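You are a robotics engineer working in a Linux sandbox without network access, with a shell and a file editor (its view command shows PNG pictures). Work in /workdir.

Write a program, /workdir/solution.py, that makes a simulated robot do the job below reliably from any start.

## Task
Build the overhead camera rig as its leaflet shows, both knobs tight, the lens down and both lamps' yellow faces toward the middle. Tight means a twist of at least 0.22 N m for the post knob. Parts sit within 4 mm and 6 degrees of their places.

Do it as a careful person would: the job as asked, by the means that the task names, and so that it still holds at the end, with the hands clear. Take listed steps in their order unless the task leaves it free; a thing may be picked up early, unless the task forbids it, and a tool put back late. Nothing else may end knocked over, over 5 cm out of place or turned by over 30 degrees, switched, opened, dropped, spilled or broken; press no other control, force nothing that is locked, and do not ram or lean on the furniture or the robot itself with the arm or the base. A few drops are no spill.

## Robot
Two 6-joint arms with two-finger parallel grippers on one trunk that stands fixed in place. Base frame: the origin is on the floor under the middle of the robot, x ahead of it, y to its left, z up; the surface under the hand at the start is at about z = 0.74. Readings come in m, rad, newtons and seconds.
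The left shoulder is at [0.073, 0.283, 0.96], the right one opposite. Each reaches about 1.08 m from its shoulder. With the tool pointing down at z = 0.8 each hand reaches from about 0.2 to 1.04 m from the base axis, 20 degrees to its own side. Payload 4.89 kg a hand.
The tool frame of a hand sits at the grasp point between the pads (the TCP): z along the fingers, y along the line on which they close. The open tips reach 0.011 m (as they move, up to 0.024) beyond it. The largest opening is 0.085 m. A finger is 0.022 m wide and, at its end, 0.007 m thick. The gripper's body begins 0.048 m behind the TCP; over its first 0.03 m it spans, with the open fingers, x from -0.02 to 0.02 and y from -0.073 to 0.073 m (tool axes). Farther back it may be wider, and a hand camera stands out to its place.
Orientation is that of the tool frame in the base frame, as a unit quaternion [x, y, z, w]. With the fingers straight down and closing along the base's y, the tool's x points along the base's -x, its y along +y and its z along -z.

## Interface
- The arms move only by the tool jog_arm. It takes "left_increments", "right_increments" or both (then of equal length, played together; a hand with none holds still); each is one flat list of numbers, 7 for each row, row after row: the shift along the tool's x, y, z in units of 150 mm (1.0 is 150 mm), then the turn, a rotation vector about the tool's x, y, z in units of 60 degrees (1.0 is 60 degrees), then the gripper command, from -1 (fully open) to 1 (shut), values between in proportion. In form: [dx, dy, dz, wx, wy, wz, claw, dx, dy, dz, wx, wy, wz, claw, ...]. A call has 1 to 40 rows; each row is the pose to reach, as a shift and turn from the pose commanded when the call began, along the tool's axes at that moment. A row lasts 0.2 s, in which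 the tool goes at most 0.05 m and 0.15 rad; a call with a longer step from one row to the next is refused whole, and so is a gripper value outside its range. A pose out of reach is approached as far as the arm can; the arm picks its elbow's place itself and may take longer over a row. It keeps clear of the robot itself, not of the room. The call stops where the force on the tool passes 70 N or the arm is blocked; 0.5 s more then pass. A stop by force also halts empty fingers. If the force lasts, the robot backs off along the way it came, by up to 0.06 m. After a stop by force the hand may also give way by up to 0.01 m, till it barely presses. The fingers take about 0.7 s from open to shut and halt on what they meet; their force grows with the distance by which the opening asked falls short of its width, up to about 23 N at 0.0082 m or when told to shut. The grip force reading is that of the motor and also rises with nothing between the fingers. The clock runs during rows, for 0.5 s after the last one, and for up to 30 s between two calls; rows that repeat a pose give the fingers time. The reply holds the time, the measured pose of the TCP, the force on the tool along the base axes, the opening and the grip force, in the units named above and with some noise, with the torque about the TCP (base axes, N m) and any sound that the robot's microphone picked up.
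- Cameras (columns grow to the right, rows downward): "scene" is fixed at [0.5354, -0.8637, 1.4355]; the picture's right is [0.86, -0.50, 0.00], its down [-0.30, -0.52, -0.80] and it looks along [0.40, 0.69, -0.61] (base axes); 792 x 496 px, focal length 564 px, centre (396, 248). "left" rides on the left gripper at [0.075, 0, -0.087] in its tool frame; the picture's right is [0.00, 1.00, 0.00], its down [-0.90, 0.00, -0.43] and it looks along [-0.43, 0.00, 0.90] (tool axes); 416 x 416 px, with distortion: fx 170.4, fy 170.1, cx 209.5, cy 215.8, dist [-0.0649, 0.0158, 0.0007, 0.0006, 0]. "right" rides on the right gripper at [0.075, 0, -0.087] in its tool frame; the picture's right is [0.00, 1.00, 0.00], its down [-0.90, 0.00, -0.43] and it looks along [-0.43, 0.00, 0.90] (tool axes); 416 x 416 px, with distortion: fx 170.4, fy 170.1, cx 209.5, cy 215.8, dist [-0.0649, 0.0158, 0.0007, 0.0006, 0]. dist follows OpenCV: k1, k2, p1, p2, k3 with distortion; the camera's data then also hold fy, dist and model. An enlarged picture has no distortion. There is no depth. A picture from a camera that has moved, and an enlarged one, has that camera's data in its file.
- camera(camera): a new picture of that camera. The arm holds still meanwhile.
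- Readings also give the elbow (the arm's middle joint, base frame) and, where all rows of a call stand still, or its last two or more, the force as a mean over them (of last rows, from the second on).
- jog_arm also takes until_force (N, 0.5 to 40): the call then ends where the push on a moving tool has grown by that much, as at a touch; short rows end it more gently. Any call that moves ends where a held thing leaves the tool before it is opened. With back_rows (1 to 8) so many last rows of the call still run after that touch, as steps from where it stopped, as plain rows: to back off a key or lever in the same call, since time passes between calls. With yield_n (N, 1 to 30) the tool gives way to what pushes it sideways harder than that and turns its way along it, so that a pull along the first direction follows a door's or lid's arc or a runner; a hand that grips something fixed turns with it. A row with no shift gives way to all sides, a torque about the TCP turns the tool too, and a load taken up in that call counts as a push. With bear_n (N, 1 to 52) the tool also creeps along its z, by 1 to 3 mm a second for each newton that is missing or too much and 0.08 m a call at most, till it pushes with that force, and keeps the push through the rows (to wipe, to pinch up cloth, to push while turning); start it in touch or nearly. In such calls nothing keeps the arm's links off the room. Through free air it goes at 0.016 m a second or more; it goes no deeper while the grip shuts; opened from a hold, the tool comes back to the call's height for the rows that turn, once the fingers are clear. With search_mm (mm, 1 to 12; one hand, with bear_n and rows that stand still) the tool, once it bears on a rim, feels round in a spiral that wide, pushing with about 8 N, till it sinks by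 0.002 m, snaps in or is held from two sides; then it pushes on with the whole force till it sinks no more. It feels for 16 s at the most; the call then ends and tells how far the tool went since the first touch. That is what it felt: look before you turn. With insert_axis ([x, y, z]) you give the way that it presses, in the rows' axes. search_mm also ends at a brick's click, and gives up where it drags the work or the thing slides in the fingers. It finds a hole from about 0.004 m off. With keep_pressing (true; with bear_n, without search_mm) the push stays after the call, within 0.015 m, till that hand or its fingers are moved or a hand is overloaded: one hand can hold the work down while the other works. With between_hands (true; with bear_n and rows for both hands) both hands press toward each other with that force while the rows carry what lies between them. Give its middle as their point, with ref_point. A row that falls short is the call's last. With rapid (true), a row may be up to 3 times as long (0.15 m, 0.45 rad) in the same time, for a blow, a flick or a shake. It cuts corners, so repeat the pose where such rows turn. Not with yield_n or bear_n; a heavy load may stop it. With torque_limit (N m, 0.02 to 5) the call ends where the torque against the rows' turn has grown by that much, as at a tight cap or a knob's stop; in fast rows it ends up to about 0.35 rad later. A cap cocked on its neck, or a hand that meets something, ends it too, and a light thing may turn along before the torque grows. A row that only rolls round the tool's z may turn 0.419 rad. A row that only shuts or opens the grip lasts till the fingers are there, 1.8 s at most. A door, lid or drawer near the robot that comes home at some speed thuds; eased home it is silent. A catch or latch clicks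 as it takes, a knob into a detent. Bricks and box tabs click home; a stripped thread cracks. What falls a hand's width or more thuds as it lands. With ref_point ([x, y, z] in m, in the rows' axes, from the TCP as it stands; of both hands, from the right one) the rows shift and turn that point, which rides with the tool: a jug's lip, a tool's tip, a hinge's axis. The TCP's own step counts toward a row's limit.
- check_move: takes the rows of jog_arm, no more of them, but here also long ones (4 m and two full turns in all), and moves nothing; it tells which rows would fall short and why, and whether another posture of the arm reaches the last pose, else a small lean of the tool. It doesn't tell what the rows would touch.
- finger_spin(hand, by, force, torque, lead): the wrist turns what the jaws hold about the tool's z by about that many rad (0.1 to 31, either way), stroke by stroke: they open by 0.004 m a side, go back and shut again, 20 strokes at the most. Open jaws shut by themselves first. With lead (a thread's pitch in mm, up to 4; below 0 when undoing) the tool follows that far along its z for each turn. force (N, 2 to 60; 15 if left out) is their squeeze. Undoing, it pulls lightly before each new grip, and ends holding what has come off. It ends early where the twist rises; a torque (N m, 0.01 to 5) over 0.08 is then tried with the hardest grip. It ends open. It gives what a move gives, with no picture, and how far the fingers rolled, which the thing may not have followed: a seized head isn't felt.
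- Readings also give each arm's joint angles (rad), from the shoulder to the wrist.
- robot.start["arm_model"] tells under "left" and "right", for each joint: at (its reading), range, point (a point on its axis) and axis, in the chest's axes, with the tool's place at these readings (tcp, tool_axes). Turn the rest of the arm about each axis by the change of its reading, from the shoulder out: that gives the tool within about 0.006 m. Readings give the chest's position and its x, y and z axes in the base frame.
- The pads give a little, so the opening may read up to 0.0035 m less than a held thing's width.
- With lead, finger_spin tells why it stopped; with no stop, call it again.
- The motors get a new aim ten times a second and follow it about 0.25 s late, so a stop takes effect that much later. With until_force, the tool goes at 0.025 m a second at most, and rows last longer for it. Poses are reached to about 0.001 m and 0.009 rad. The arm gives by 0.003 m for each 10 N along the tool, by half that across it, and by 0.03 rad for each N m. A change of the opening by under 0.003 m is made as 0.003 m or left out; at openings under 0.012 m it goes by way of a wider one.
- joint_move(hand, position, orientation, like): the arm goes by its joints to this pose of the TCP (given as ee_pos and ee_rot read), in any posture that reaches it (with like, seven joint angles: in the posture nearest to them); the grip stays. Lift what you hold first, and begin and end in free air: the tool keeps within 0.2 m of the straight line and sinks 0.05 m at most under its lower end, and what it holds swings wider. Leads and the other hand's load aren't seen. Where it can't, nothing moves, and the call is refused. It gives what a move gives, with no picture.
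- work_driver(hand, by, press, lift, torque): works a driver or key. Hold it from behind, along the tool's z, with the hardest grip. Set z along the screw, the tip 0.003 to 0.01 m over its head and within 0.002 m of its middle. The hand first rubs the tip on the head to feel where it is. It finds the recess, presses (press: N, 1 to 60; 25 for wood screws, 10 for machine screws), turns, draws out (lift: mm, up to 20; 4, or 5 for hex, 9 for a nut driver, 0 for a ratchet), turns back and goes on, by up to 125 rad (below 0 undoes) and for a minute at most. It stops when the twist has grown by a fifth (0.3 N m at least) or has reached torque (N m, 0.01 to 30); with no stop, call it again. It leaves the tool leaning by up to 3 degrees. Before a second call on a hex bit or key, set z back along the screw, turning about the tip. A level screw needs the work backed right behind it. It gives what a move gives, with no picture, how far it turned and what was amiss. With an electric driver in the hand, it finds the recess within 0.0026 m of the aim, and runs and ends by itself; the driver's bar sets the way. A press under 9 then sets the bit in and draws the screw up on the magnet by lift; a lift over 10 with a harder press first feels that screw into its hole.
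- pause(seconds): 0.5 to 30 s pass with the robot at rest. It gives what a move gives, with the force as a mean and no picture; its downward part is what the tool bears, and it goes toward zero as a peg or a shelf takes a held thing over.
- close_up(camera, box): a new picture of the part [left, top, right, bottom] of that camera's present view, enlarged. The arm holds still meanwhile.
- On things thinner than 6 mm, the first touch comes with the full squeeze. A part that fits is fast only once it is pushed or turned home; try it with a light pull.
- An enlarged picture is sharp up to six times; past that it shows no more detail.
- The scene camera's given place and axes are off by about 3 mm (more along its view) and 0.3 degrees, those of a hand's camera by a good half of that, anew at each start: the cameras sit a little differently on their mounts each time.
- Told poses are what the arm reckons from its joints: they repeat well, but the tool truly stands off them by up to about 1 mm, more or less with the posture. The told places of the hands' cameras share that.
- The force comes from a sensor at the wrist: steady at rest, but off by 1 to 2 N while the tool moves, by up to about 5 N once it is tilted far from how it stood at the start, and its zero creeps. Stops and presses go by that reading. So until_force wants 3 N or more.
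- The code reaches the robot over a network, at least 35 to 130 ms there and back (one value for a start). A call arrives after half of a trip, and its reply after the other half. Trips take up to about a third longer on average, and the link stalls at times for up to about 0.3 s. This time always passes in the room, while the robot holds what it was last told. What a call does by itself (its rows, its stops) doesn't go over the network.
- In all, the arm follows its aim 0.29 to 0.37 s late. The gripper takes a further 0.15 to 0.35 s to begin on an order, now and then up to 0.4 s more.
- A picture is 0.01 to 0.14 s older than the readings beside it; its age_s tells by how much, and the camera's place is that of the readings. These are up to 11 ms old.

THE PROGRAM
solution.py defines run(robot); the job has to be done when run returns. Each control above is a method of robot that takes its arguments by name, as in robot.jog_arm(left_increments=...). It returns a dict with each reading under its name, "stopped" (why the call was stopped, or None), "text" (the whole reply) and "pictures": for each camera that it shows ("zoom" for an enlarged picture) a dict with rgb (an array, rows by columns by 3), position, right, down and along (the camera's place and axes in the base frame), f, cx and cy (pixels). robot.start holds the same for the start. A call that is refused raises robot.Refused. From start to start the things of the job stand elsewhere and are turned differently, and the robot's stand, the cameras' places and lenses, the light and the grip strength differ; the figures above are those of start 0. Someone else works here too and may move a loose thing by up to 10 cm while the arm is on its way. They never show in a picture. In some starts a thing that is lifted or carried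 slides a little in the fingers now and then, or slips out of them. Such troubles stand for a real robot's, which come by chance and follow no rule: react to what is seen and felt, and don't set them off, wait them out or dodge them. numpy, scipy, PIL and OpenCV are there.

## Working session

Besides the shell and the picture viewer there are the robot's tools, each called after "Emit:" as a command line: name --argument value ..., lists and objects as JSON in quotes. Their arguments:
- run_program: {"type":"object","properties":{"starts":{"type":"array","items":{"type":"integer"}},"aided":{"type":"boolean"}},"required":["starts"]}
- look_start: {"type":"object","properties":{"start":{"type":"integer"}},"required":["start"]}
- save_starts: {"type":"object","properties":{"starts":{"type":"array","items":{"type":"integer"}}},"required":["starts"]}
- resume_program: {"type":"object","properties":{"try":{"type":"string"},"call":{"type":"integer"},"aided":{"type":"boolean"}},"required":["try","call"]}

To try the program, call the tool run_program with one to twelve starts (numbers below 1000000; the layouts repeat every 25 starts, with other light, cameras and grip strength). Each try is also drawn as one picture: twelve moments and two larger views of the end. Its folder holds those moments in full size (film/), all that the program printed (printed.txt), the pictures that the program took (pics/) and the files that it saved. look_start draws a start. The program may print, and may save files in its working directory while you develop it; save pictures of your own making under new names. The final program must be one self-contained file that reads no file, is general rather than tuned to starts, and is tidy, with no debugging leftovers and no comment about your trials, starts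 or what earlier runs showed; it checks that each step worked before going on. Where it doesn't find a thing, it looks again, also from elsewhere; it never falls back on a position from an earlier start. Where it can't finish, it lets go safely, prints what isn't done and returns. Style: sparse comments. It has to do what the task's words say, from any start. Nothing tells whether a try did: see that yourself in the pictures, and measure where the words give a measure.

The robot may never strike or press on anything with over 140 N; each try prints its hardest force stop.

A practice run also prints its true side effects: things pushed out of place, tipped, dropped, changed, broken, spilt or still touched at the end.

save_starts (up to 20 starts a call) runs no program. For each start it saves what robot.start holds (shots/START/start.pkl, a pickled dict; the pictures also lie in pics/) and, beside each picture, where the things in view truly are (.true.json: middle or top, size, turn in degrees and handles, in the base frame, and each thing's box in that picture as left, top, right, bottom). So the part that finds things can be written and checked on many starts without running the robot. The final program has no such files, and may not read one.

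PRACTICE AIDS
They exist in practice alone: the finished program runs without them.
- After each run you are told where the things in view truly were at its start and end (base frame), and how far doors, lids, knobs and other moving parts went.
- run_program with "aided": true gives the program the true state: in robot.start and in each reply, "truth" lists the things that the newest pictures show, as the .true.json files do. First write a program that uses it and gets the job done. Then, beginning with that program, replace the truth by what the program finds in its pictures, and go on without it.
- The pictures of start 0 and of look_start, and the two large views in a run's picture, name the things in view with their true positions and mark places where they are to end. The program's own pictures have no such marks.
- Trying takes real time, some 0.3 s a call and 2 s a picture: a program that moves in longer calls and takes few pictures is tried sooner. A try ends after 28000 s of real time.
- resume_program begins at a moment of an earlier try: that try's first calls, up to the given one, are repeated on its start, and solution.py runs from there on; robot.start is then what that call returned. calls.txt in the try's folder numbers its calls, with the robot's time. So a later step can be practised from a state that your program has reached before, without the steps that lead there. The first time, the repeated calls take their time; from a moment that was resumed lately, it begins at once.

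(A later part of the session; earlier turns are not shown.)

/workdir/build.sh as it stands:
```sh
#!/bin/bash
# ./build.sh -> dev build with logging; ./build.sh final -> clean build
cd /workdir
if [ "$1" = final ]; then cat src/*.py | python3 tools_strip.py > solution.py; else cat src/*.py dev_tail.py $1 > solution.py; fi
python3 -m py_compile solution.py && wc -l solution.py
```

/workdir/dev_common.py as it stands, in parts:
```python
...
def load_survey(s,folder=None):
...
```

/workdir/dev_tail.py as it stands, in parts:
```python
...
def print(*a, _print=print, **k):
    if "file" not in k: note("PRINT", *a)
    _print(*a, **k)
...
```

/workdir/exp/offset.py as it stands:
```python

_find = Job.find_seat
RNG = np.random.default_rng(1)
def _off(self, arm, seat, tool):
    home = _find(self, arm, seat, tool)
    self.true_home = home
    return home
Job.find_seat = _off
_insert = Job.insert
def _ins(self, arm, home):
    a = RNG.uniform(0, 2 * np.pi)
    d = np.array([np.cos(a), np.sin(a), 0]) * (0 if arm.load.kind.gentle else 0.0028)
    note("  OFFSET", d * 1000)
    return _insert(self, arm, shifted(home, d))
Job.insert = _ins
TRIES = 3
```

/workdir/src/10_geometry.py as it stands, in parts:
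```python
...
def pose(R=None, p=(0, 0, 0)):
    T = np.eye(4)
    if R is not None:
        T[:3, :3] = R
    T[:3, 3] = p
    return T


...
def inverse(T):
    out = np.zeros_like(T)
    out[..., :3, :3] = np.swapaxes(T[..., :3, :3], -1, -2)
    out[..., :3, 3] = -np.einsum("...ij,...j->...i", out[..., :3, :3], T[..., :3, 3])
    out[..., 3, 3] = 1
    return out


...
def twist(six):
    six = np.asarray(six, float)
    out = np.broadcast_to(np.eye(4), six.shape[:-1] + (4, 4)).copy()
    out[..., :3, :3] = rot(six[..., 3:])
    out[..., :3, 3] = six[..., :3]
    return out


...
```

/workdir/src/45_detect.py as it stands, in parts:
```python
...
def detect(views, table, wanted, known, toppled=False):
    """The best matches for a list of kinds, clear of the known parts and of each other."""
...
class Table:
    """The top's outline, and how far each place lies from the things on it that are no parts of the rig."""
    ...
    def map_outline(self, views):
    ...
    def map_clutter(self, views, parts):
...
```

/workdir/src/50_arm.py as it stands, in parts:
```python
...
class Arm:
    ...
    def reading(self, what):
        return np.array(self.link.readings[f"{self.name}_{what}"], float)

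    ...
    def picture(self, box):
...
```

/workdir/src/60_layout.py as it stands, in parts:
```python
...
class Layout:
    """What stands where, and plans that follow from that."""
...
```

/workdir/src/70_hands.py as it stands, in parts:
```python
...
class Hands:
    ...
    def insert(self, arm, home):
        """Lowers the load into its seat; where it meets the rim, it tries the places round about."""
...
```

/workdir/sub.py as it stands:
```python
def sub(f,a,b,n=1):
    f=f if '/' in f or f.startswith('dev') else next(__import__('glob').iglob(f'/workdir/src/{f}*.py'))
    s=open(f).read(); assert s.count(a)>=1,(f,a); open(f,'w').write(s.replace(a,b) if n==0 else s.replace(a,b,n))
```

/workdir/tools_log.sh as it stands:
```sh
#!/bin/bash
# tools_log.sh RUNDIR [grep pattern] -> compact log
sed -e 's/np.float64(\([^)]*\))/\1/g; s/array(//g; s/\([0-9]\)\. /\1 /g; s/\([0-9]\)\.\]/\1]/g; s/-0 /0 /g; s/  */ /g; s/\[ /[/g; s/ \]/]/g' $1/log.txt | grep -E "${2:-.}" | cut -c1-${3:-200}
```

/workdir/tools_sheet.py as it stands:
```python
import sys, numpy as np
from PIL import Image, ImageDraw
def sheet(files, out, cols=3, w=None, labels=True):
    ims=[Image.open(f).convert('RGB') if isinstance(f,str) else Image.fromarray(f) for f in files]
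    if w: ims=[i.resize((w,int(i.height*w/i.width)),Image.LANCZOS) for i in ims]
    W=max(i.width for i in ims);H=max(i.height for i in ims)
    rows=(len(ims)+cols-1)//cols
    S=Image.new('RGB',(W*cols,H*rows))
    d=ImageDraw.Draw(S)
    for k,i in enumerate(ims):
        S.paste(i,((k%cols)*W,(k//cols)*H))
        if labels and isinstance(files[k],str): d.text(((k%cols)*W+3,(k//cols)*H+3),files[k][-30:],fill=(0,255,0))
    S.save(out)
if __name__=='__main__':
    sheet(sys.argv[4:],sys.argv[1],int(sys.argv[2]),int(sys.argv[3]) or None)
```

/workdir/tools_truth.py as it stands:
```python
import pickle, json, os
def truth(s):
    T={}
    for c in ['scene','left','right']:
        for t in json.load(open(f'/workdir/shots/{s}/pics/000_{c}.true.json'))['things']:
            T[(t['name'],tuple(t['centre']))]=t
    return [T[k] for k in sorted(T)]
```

Emit:
run_program --starts '[2,4]' --aided true

```text
start 2: the program ran to its end; ended at 362 s after 234 calls; force stops 0; side effects: none; picture: runs/018_start2/film.png
truly, at the start (base frame, m): rig base middle [0.879, -0.161, 0.76], turned -83.0 degrees; prop dish middle [1.092, -0.409, 0.756], turned -77.0 degrees; cross bar middle [0.703, -0.081, 0.754], turned -91.0 degrees; square post middle [0.795, 0.219, 0.75], turned -88.0 degrees; camera cradle middle [0.761, -0.437, 0.75], turned -86.0 degrees; pocket camera middle [0.907, -0.428, 0.766], turned 102.0 degrees; diffuser hood middle [0.944, 0.195, 0.756], turned 174.0 degrees; microphone middle [0.743, -0.328, 0.773], turned 75.0 degrees; video lamp middle [0.928, 0.066, 0.781], turned 104.0 degrees; microphone windscreen middle [0.686, -0.433, 0.761], turned 5.0 degrees; diffuser hood middle [0.786, 0.291, 0.756], turned -91.0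 degrees; square post middle [0.793, 0.175, 0.75], turned -90.0 degrees; video lamp middle [0.801, 0.121, 0.781], turned -149.0 degrees; post knob middle [1.079, -0.317, 0.75], turned 93.0 degrees; post knob middle [0.894, -0.536, 0.75], turned -29.0 degrees; chili relish pot middle [0.677, 0.41, 0.758], turned -90.0 degrees
truly, at the end (base frame, m): rig base middle [0.801, -0.113, 0.76], turned -84.0 degrees; prop dish middle [0.821, -0.11, 0.768], turned -54.0 degrees; cross bar middle [0.646, -0.08, 0.754], turned -90.0 degrees; square post middle [0.795, 0.219, 0.75], turned -88.0 degrees; camera cradle middle [0.761, -0.437, 0.75], turned -86.0 degrees; pocket camera middle [0.907, -0.428, 0.766], turned 102.0 degrees; diffuser hood middle [0.944, 0.195, 0.756], turned 174.0 degrees; microphone middle [0.743, -0.328, 0.773], turned 75.0 degrees; video lamp middle [0.928, 0.066, 0.781], turned 104.0 degrees; microphone windscreen middle [0.686, -0.433, 0.761], turned 5.0 degrees; diffuser hood middle [0.786, 0.291, 0.756], turned -91.0 degrees; square post middle [0.793, 0.175, 0.75], turned -90.0 degrees; video lamp middle [0.778, -0.221, 0.793], turned -174.0 degrees; post knob middle [0.809, -0.58, 0.75], turned 72.0 degrees; post knob middle [0.894, -0.536, 0.75], turned -29.0 degrees; artichoke fritter middle [0.677, 0.58, 0.758], turned -73.0 degrees
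Trouble: the right arm did not arrive (None)
Trouble: the right arm did not arrive (None)
Trouble: the right arm did not arrive (None)
Not done: lamp, lamp, hood, hood, post, post, bar, knob, knob, cradle, camera, microphone, windscreen

start 4: the program ran to its end; ended at 241 s after 182 calls; force stops 0; side effects: none; picture: runs/018_start4/film.png
truly, at the start (base frame, m): rig base middle [0.861, -0.143, 0.76], turned -88.0 degrees; prop dish middle [1.06, -0.554, 0.756], turned 98.0 degrees; cross bar middle [0.723, -0.25, 0.754], turned -90.0 degrees; square post middle [0.888, 0.265, 0.75], turned -56.0 degrees; camera cradle middle [1.046, -0.271, 0.75], turned -43.0 degrees; pocket camera middle [0.931, -0.477, 0.766], turned -20.0 degrees; diffuser hood middle [0.667, 0.088, 0.756], turned -175.0 degrees; microphone middle [0.73, -0.542, 0.773], turned 18.0 degrees; video lamp middle [0.749, 0.269, 0.781], turned -45.0 degrees; microphone windscreen middle [0.639, -0.248, 0.761], turned -178.0 degrees; diffuser hood middle [0.893, 0.128, 0.756], turned 69.0 degrees; square post middle [0.732, 0.161, 0.75], turned -85.0 degrees; video lamp middle [0.666, -0.048, 0.781], turned -88.0 degrees; post knob middle [0.9, -0.387, 0.75], turned 17.0 degrees; post knob middle [0.828, -0.446, 0.75], turned 16.0 degrees; creamy sauce pot middle [0.767, 0.41, 0.758], turned -90.0 degrees
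truly, at the end (base frame, m): rig base middle [0.822, -0.112, 0.76], turned -84.0 degrees; prop dish middle [1.06, -0.554, 0.756], turned 98.0 degrees; cross bar middle [0.78, -0.621, 0.754], turned 0.0 degrees; square post middle [0.888, 0.265, 0.75], turned -56.0 degrees; camera cradle middle [0.674, -0.331, 0.75], turned 0.0 degrees; pocket camera middle [0.931, -0.477, 0.766], turned -20.0 degrees; diffuser hood middle [0.667, 0.088, 0.756], turned -175.0 degrees; microphone middle [0.73, -0.542, 0.773], turned 18.0 degrees; video lamp middle [0.749, 0.269, 0.781], turned -45.0 degrees; microphone windscreen middle [0.639, -0.248, 0.761], turned -178.0 degrees; diffuser hood middle [0.893, 0.128, 0.756], turned 69.0 degrees; square post middle [0.732, 0.161, 0.75], turned -85.0 degrees; video lamp middle [0.666, -0.048, 0.781], turned -88.0 degrees; post knob middle [0.9, -0.387, 0.75], turned 17.0 degrees; post knob middle [0.828, -0.446, 0.75], turned 16.0 degrees; artichoke fritter middle [0.677, 0.58, 0.758], turned -73.0 degrees
Trouble: the cradle is not where it was
Trouble: the right arm did not arrive (None)
Trouble: the right arm did not arrive (None)
Not done: dish, lamp, lamp, hood, hood, post, post, bar, knob, knob, cradle, camera, microphone, windscreen
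```

```bash
cd /workdir; ./tools_log.sh runs/018_start2 | tail -42; echo; ./tools_log.sh runs/018_start4 | tail -32
```

```text
[96] last 0.61 647
[102] dragged None [[4.3, -5.7, 0.2]), [6.2, -2.2, -0.3])]
[110] base 0.54 [801.1 -112.3 740.2] -83.9333
[110] FETCH knob 1.3636
[117] loose knob [0.33] [1.2 -0.8 -0.6 0 0 -4.7]
[119] last 0.45 173
[127] grip right 0.038 0.0384 [-0.4 -0.1 -0.2 4.2 -1.2 -0.7]
[129] load SLID 0.42 0.63 [0.1 0.1 0.3 1.2 -0.2 19.4] [-1.2 0.2 0.9 2.9 11.7 5.1] 0.038 [1.1 0 -0.6]
[131] load 0.64 0.64 [0 0 0 0.1 0 -0.6] [0.1 0 0 0.5 -0.3 0.5] 0.038 [0.9 0 -0.2]
[133] load 0.54 0.56 [0 0 0 0 0 -0.6] [0.7 0 -0.1 -0.3 -0.8 -10.4] 0.038 [0.9 0.1 -0.3]
[134] set down 0.0001 [1.1 0.5 0.9]
[141] loose knob [0.31] [1.1 0.1 -0.8 0 0 -4.4]
[141] MOUNT dish 0.38 -1 lean [34, 34] t 224.5
[147] fixed base 0.51 1122 [0.3 -0.3 0.2 -3.3 10.6 0.9] [0.1 0 0.1]
[151] loose dish [0.66] [0.2 -0.6 -0.2 0 0 0]
[153] last 0.7 636
[157] grip right 0.006 0.0062 [-0.4 0.5 -0.3 2.1 -2.3 1.3]
[159] load SLID 0.25 0.56 [-0.1 0 0 6.2 -0.9 11.9] [-1.2 -0.9 -0.3 20.7 -12.4 6.6] 0.006 [1.1 0.1 -1.7]
[161] load 0.56 0.57 [0 0 0 0 -0.1 0.4] [-0.3 -0.3 0.4 -2.4 -0.2 3] 0.0056 [0.9 -1.1 -1.4]
[163] load 0.55 0.56 [0 0 0 -0.8 0 0.3] [-0.3 -0.3 0.4 -3.1 -0.8 1.2] 0.0056 [0.2 0.1 -1]
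[163] OFFSET [0 0 0]
[167] probe [0 0] [-0.4 -0.1 8.3 1.1 -1.5 2] -> -0.4 True
[174] fixed dish 0.64 1389 [-1.1 0 0 1.7 -1.2 -6] [0.1 0 0.1]
[174] VERIFY dish 0.64 [-1.1 0 0] 0.1
[174] MOUNT lamp 0.03 -1 lean [10, 10] t 282.7
[180] fixed base 0.56 514 [0.8 -0.5 -1.6 -2.8 -8.4 0.3] [0.1 0.1 0.2]
[184] loose lamp [0.61, 0.43] [1 0.2 -1 0 0 0.2]
[186] last 0.79 301
[191] grip right 0.026 0.026 [-0.4 -0.1 -0.3 -3.2 0 -0.8]
[193] load SLID 0.69 0.83 [0 0 -0.1 -0.8 0 0.1] [1.3 -0.1 -0.5 0.5 47.6 2.1] 0.026 [0.3 -0.7 -0.9]
[195] load 0.71 0.72 [0 0 0 0 -0.1 0] [0.2 0.1 -0.1 2.5 1.3 1.6] 0.026 [0.3 0 -0.8]
[197] load 0.69 0.7 [0 0 0 0.1 -0.1 -0.1] [0.3 0.1 -0.1 3.1 3.6 2.5] 0.026 [0.6 -0.1 -0.6]
[197] OFFSET [2.7 -0.9 0]
[200] probe [0 0] [-1 -0.4 17.6 -0.1 -2.2 -4.7] -> 14.9 True
[201] STOP jog_arm stopped in row 2 (right hand): it sank and bears again, or is held from two sides; the commanded pose is now the measured one
[201] search [1.5 -0.9 -1.9 1.7 -6.2 -4.9] stopped in row 2 (right hand): it sank and bears again, or is held from two sides; the commanded pose is now the measured one ['t: 327.3', 'left_ee_pos: [0.4
[202] load 0.63 0.71 [0 0.1 0 0.3 0.3 -0.2] [0.1 0 0.3 5.3 12.9 2] 0.026 [-0.3 -0.6 0.8]
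[206] PRINT Trouble: the right arm did not arrive (None)
[207] PRINT Trouble: the right arm did not arrive (None)
[234] PRINT Trouble: the right arm did not arrive (None)
[234] PRINT Not done: lamp, lamp, hood, hood, post, post, bar, knob, knob, cradle, camera, microphone, windscreen
[234] cpu 36.6039 rss 350

[48] found 15
[48] BLOCKER bar
[54] loose bar [0.52, 0.5] [-2.3 -0.9 -0.4 0 0 -0.5]
[56] last 0.81 323
[61] grip right 0.05 0.05 [0.2 -0.1 0.4 -0.8 5.7 -3]
[63] load 0.78 0.8 [0 0 0 0 -0.1 -0.6] [-0.2 0 -0.2 0.3 -4.8 -2.5] 0.05 [0.3 -0.3 -4.4]
[65] load 0.71 0.76 [0 0 0 0 -0.2 -0.7] [-0.4 -0.2 0.4 -0.8 -11.5 -4.2] 0.05 [-0.1 -0.2 -3.7]
[67] load 0.79 0.83 [0 0 0 0 -0.3 -0.5] [-0.2 0 0.1 0.1 -9.5 -1.6] 0.05 [0.1 -0.4 -4]
[68] set down -0.0009 [-0.4 -0.1 -3]
[75] loose bar [0.81, 0.63] [0.2 -0.7 -1.1 0 0 -3]
[82] fixed base 0.54 1431 [-0.2 0.2 -0.4 -4.2 -1.5 -0.1] [0.1 0.1 0.1]
[84] last 0.64 656
[95] fixed base 0.66 1402 [-0.3 0.5 0.3 1.3 -1.4 -0.5] [0.1 0.1 0.1]
[97] last 0.61 647
[104] dragged None [[4.2, -5.2, 0.1]), [5 , -3.9, 0.3])]
[112] base 0.58 [821.7 -111.8 740.3] -83.736
[112] FETCH cradle 1.8427
[119] loose cradle [0.59] [-0.5 -0.7 -0.3 0 0 0.9]
[121] last 0.66 347
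[125] grip right 0.05 0.05 [-0.2 -0.3 -0.5 -2.8 -0.7 -5.1]
[127] load 0.56 0.58 [0.1 0 0.1 -0.4 -0.7 0] [0.8 0 -0.1 -0.5 -6.2 0] 0.05 [-0.1 -0.4 -0.1]
[129] load 0.55 0.61 [0.1 0 0.1 -0.1 -0.6 -0.2] [0.8 0 0 -2 -3.7 -0.3] 0.05 [-0.2 -0.3 -0.6]
[131] load 0.55 0.6 [0.1 0 0.1 -0.1 -0.5 -0.4] [0.7 0 0 -2 -4.8 -0.8] 0.05 [-1 0 -0.3]
[132] set down -0.0007 [-0.8 -0.1 0.1]
[139] loose cradle [0.14] [-0.3 0.1 -0.3 0 0 5.6]
[139] PRINT Trouble: the cradle is not where it was
[181] PRINT Trouble: the right arm did not arrive (None)
[182] PRINT Trouble: the right arm did not arrive (None)
[182] PRINT Not done: dish, lamp, lamp, hood, hood, post, post, bar, knob, knob, cradle, camera, microphone, windscreen
[182] cpu 27.7609 rss 354
```

```bash
cd /workdir && sed -n '195,240p' runs/018_start2/calls.txt | tr '\n' ';'; echo; tail -25 runs/018_start4/calls.txt | tr '\n' ';'; ls runs/018_start4/film; cat runs/018_start4/printed.txt
```

```text
195 312.2 s close_up;196 315.0 s jog_arm;197 315.1 s close_up;198 316.5 s jog_arm;199 317.9 s jog_arm;200 319.8 s jog_arm;201 327.3 s jog_arm;202 327.4 s close_up;203 328.8 s jog_arm;204 329.9 s jog_arm;205 332.1 s jog_arm;206 333.7 s jog_arm;207 337.6 s jog_arm;208 339.2 s jog_arm;209 340.7 s jog_arm;210 341.9 s jog_arm;211 344.4 s jog_arm;212 344.5 s close_up;213 344.6 s close_up;214 344.6 s close_up;215 344.7 s close_up;216 347.2 s jog_arm;217 347.3 s close_up;218 347.4 s close_up;219 347.4 s close_up;220 347.5 s close_up;221 350.4 s jog_arm;222 350.5 s close_up;223 350.6 s close_up;224 350.6 s close_up;225 350.7 s close_up;226 353.0 s jog_arm;227 353.1 s close_up;228 353.1 s close_up;229 353.2 s close_up;230 353.3 s close_up;231 357.3 s jog_arm;232 358.8 s jog_arm;233 359.9 s jog_arm;234 362.3 s jog_arm;
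158 220.9 s jog_arm;159 221.0 s close_up;160 221.0 s close_up;161 221.1 s close_up;162 221.1 s close_up;163 225.0 s jog_arm;164 226.2 s jog_arm;165 227.3 s jog_arm;166 229.5 s jog_arm;167 229.6 s close_up;168 229.6 s close_up;169 229.7 s close_up;170 229.7 s close_up;171 232.0 s jog_arm;172 232.1 s close_up;173 232.1 s close_up;174 232.2 s close_up;175 232.2 s close_up;176 234.9 s jog_arm;177 234.9 s close_up;178 235.0 s close_up;179 235.1 s close_up;180 235.1 s close_up;181 237.3 s jog_arm;182 240.8 s jog_arm;00_0s.png
01_19s.png
02_31s.png
03_64s.png
04_83s.png
05_97s.png
06_117s.png
07_134s.png
08_163s.png
09_193s.png
10_215s.png
11_241s.png
Trouble: the cradle is not where it was
Trouble: the right arm did not arrive (None)
Trouble: the right arm did not arrive (None)
Not done: dish, lamp, lamp, hood, hood, post, post, bar, knob, knob, cradle, camera, microphone, windscreen
```

View /workdir/runs/018_start4/film.png

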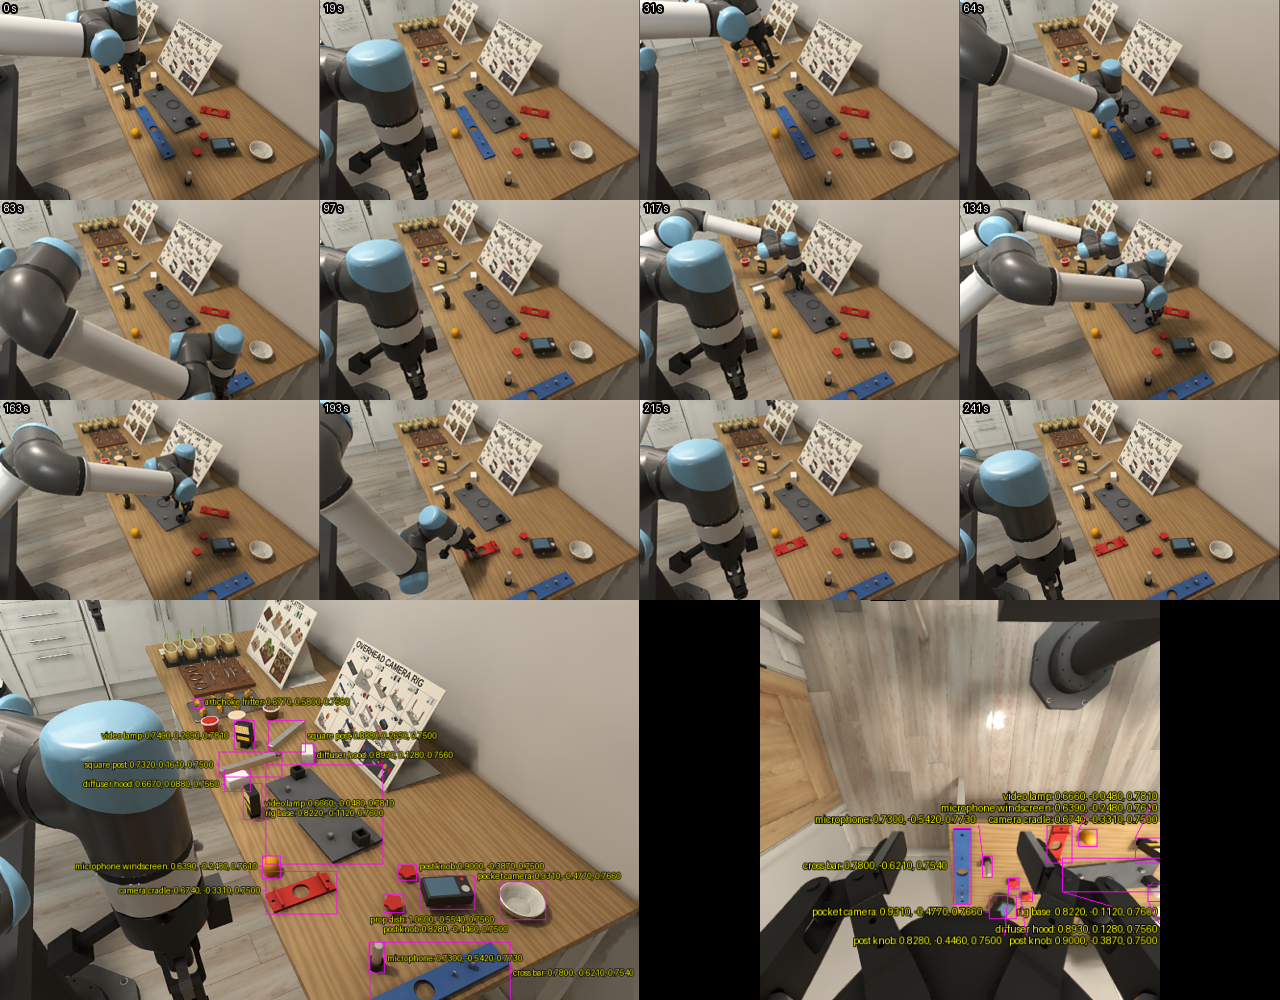

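```bash
cd /workdir && cat > /tmp/e3.py <<'EOF'
from sub import sub
sub('50','''    @property
    def T(self):
        return pose(Rotation.from_quat(self.reading("ee_rot")).as_matrix(), self.reading("ee_pos")) @ self.bias
''','''    @property
    def reckoned(self):
        return pose(Rotation.from_quat(self.reading("ee_rot")).as_matrix(), self.reading("ee_pos"))

    @property
    def T(self):
        return self.reckoned @ self.bias
''')
sub('50','self.bias = self.bias @ inverse(self.T) @ view.tool','self.bias = inverse(self.reckoned) @ view.tool')
sub('10','''def apply(T, points):''','''def trued(T):
    return pose(Rotation.from_matrix(T[:3, :3]).as_matrix(), T[:3, 3])


def apply(T, points):''')
sub('40','''        self.told = pose(Rotation.from_matrix(axes).as_matrix(), picture["position"])''','''        self.told = trued(pose(axes, picture["position"]))''')
sub('40','''        T = frame @ twist(np.linalg.solve(normal, push)) @ inverse(frame) @ T''','''        T = trued(frame @ twist(np.linalg.solve(normal, push)) @ inverse(frame) @ T)''')
sub('60','''        part.T = T

    def at_step''','''        part.T = trued(T)

    def at_step''')
EOF
python3 /tmp/e3.py
cat > /tmp/mem2.py <<'EOF'
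import sys; sys.path.insert(0,'/workdir')
import tracemalloc
from dev_common import *
import dev_common as C
V=load_survey(1)
t=Table(); t.map_outline(V)
L=Layout(); L.table=t
tracemalloc.start()
peaks={}
def wrap_(owner,name):
    f=getattr(owner,name)
    def g(*a,**k):
        c=tracemalloc.get_traced_memory()[0]; tracemalloc.reset_peak(); r=f(*a,**k); p=tracemalloc.get_traced_memory()[1]
        peaks[name]=max(peaks.get(name,(0,0)),((p-c)>>20,c>>20)); return r
    setattr(owner,name,g)
for o,n in ((Volume,'__init__'),(Volume,'count'),(Volume,'propose'),(C,'fit_resting'),(Table,'map_clutter')): wrap_(o,n)
P=C.detect(V,t,L.missing,[]); t.map_clutter(V,P)
print(peaks)
EOF
OMP_NUM_THREADS=1 python3 /tmp/mem2.py; python3 -c "
import resource
def m(t): print(t, resource.getrusage(0).ru_maxrss//1024)
import numpy; m('np'); import cv2; m('cv'); from scipy import ndimage; m('nd'); from scipy.spatial import ConvexHull; m('sp'); from scipy.sparse.csgraph import dijkstra; m('cs'); from scipy.spatial.transform import Rotation; m('rot'); print(cv2.getNumThreads())"; free -m
```

```text
{'__init__': (40, 0), 'count': (24, 77), 'propose': (24, 77), 'fit_resting': (30, 45), 'map_clutter': (26, 31)}
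np 27
cv 42
nd 73
sp 77
cs 82
rot 82
2
               total        used        free      shared  buff/cache   available
Mem:            3984         397        3313          13         502        3587
Swap:              0           0           0
```

```bash
cd /workdir && python3 tools_fits.py runs/018 pics/f.png 4:139 2:117 2:129 2:159 && echo ok
```

```text
ok
```

View /workdir/pics/f.png

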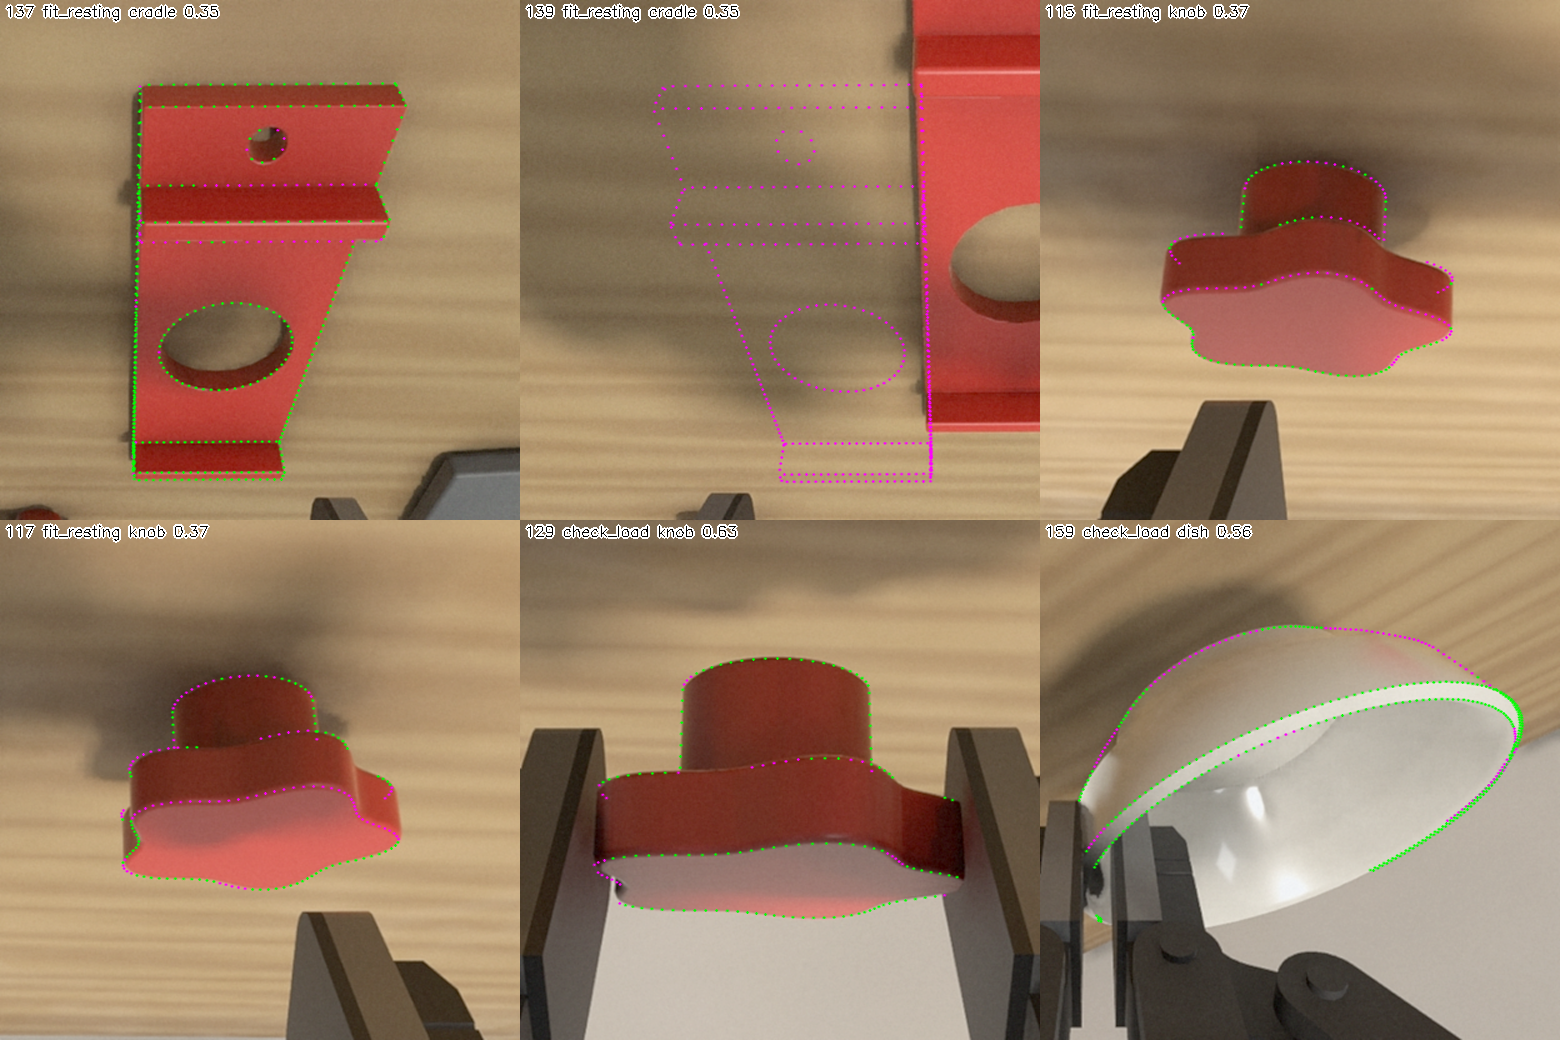

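```bash
cd /workdir && ./build.sh exp/offset.py
```

```text
2179 solution.py
```

Emit:
run_program --starts '[2,4]' --aided true

```text
start 2: the program ran to its end; ended at 2181 s after 970 calls; force stops 0; side effects: none; picture: runs/019_start2/film.png
truly, at the start (base frame, m): rig base middle [0.879, -0.161, 0.76], turned -83.0 degrees; prop dish middle [1.092, -0.409, 0.756], turned -77.0 degrees; cross bar middle [0.703, -0.081, 0.754], turned -91.0 degrees; square post middle [0.795, 0.219, 0.75], turned -88.0 degrees; camera cradle middle [0.761, -0.437, 0.75], turned -86.0 degrees; pocket camera middle [0.907, -0.428, 0.766], turned 102.0 degrees; diffuser hood middle [0.944, 0.195, 0.756], turned 174.0 degrees; microphone middle [0.743, -0.328, 0.773], turned 75.0 degrees; video lamp middle [0.928, 0.066, 0.781], turned 104.0 degrees; microphone windscreen middle [0.686, -0.433, 0.761], turned 5.0 degrees; diffuser hood middle [0.786, 0.291, 0.756], turned -91.0 degrees; square post middle [0.793, 0.175, 0.75], turned -90.0 degrees; video lamp middle [0.801, 0.121, 0.781], turned -149.0 degrees; post knob middle [1.079, -0.317, 0.75], turned 93.0 degrees; post knob middle [0.894, -0.536, 0.75], turned -29.0 degrees; chili relish pot middle [0.677, 0.41, 0.758], turned -90.0 degrees
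truly, at the end (base frame, m): rig base middle [0.801, -0.112, 0.76], turned -84.0 degrees; prop dish middle [0.821, -0.111, 0.768], turned -54.0 degrees; cross bar middle [0.821, -0.111, 0.936], turned -84.0 degrees; square post middle [0.804, 0.039, 0.848], turned -86.0 degrees; camera cradle middle [0.822, -0.11, 0.942], turned 96.0 degrees; pocket camera middle [0.821, -0.11, 0.944], turned -84.0 degrees; diffuser hood middle [0.777, -0.221, 0.82], turned -174.0 degrees; microphone middle [0.833, -0.211, 0.965], turned 82.0 degrees; video lamp middle [0.754, -0.012, 0.793], turned 6.0 degrees; microphone windscreen middle [0.832, -0.211, 0.993], turned 28.0 degrees; diffuser hood middle [0.753, -0.011, 0.82], turned -174.0 degrees; square post middle [0.837, -0.26, 0.848], turned -86.0 degrees; video lamp middle [0.777, -0.221, 0.793], turned -174.0 degrees; post knob middle [0.837, -0.26, 0.942], turned 41.0 degrees; post knob middle [0.804, 0.039, 0.942], turned -39.0 degrees; artichoke fritter middle [0.677, 0.58, 0.758], turned -73.0 degrees
Trouble: the knob is not where it was
Trouble: the hood does not go into its seat

start 4: the program ran to its end; ended at 1853 s after 809 calls; force stops 0; side effects: none; picture: runs/019_start4/film.png
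truly, at the start (base frame, m): rig base middle [0.861, -0.143, 0.76], turned -88.0 degrees; prop dish middle [1.06, -0.554, 0.756], turned 98.0 degrees; cross bar middle [0.723, -0.25, 0.754], turned -90.0 degrees; square post middle [0.888, 0.265, 0.75], turned -56.0 degrees; camera cradle middle [1.046, -0.271, 0.75], turned -43.0 degrees; pocket camera middle [0.931, -0.477, 0.766], turned -20.0 degrees; diffuser hood middle [0.667, 0.088, 0.756], turned -175.0 degrees; microphone middle [0.73, -0.542, 0.773], turned 18.0 degrees; video lamp middle [0.749, 0.269, 0.781], turned -45.0 degrees; microphone windscreen middle [0.639, -0.248, 0.761], turned -178.0 degrees; diffuser hood middle [0.893, 0.128, 0.756], turned 69.0 degrees; square post middle [0.732, 0.161, 0.75], turned -85.0 degrees; video lamp middle [0.666, -0.048, 0.781], turned -88.0 degrees; post knob middle [0.9, -0.387, 0.75], turned 17.0 degrees; post knob middle [0.828, -0.446, 0.75], turned 16.0 degrees; creamy sauce pot middle [0.767, 0.41, 0.758], turned -90.0 degrees
truly, at the end (base frame, m): rig base middle [0.821, -0.112, 0.76], turned -84.0 degrees; prop dish middle [0.842, -0.109, 0.768], turned 179.0 degrees; cross bar middle [0.842, -0.11, 0.936], turned -84.0 degrees; square post middle [0.857, -0.259, 0.848], turned -86.0 degrees; camera cradle middle [0.842, -0.109, 0.942], turned 96.0 degrees; pocket camera middle [0.842, -0.109, 0.944], turned -84.0 degrees; diffuser hood middle [0.799, -0.22, 0.82], turned -174.0 degrees; microphone middle [0.853, -0.209, 0.965], turned 39.0 degrees; video lamp middle [0.776, -0.012, 0.793], turned 6.0 degrees; microphone windscreen middle [0.852, -0.209, 0.993], turned -171.0 degrees; diffuser hood middle [0.776, -0.011, 0.82], turned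 6.0 degrees; square post middle [0.826, 0.039, 0.848], turned -86.0 degrees; video lamp middle [0.798, -0.22, 0.793], turned -174.0 degrees; post knob middle [0.826, 0.039, 0.942], turned 33.0 degrees; post knob middle [0.857, -0.259, 0.942], turned -37.0 degrees; artichoke fritter middle [0.677, 0.58, 0.758], turned -73.0 degrees
```

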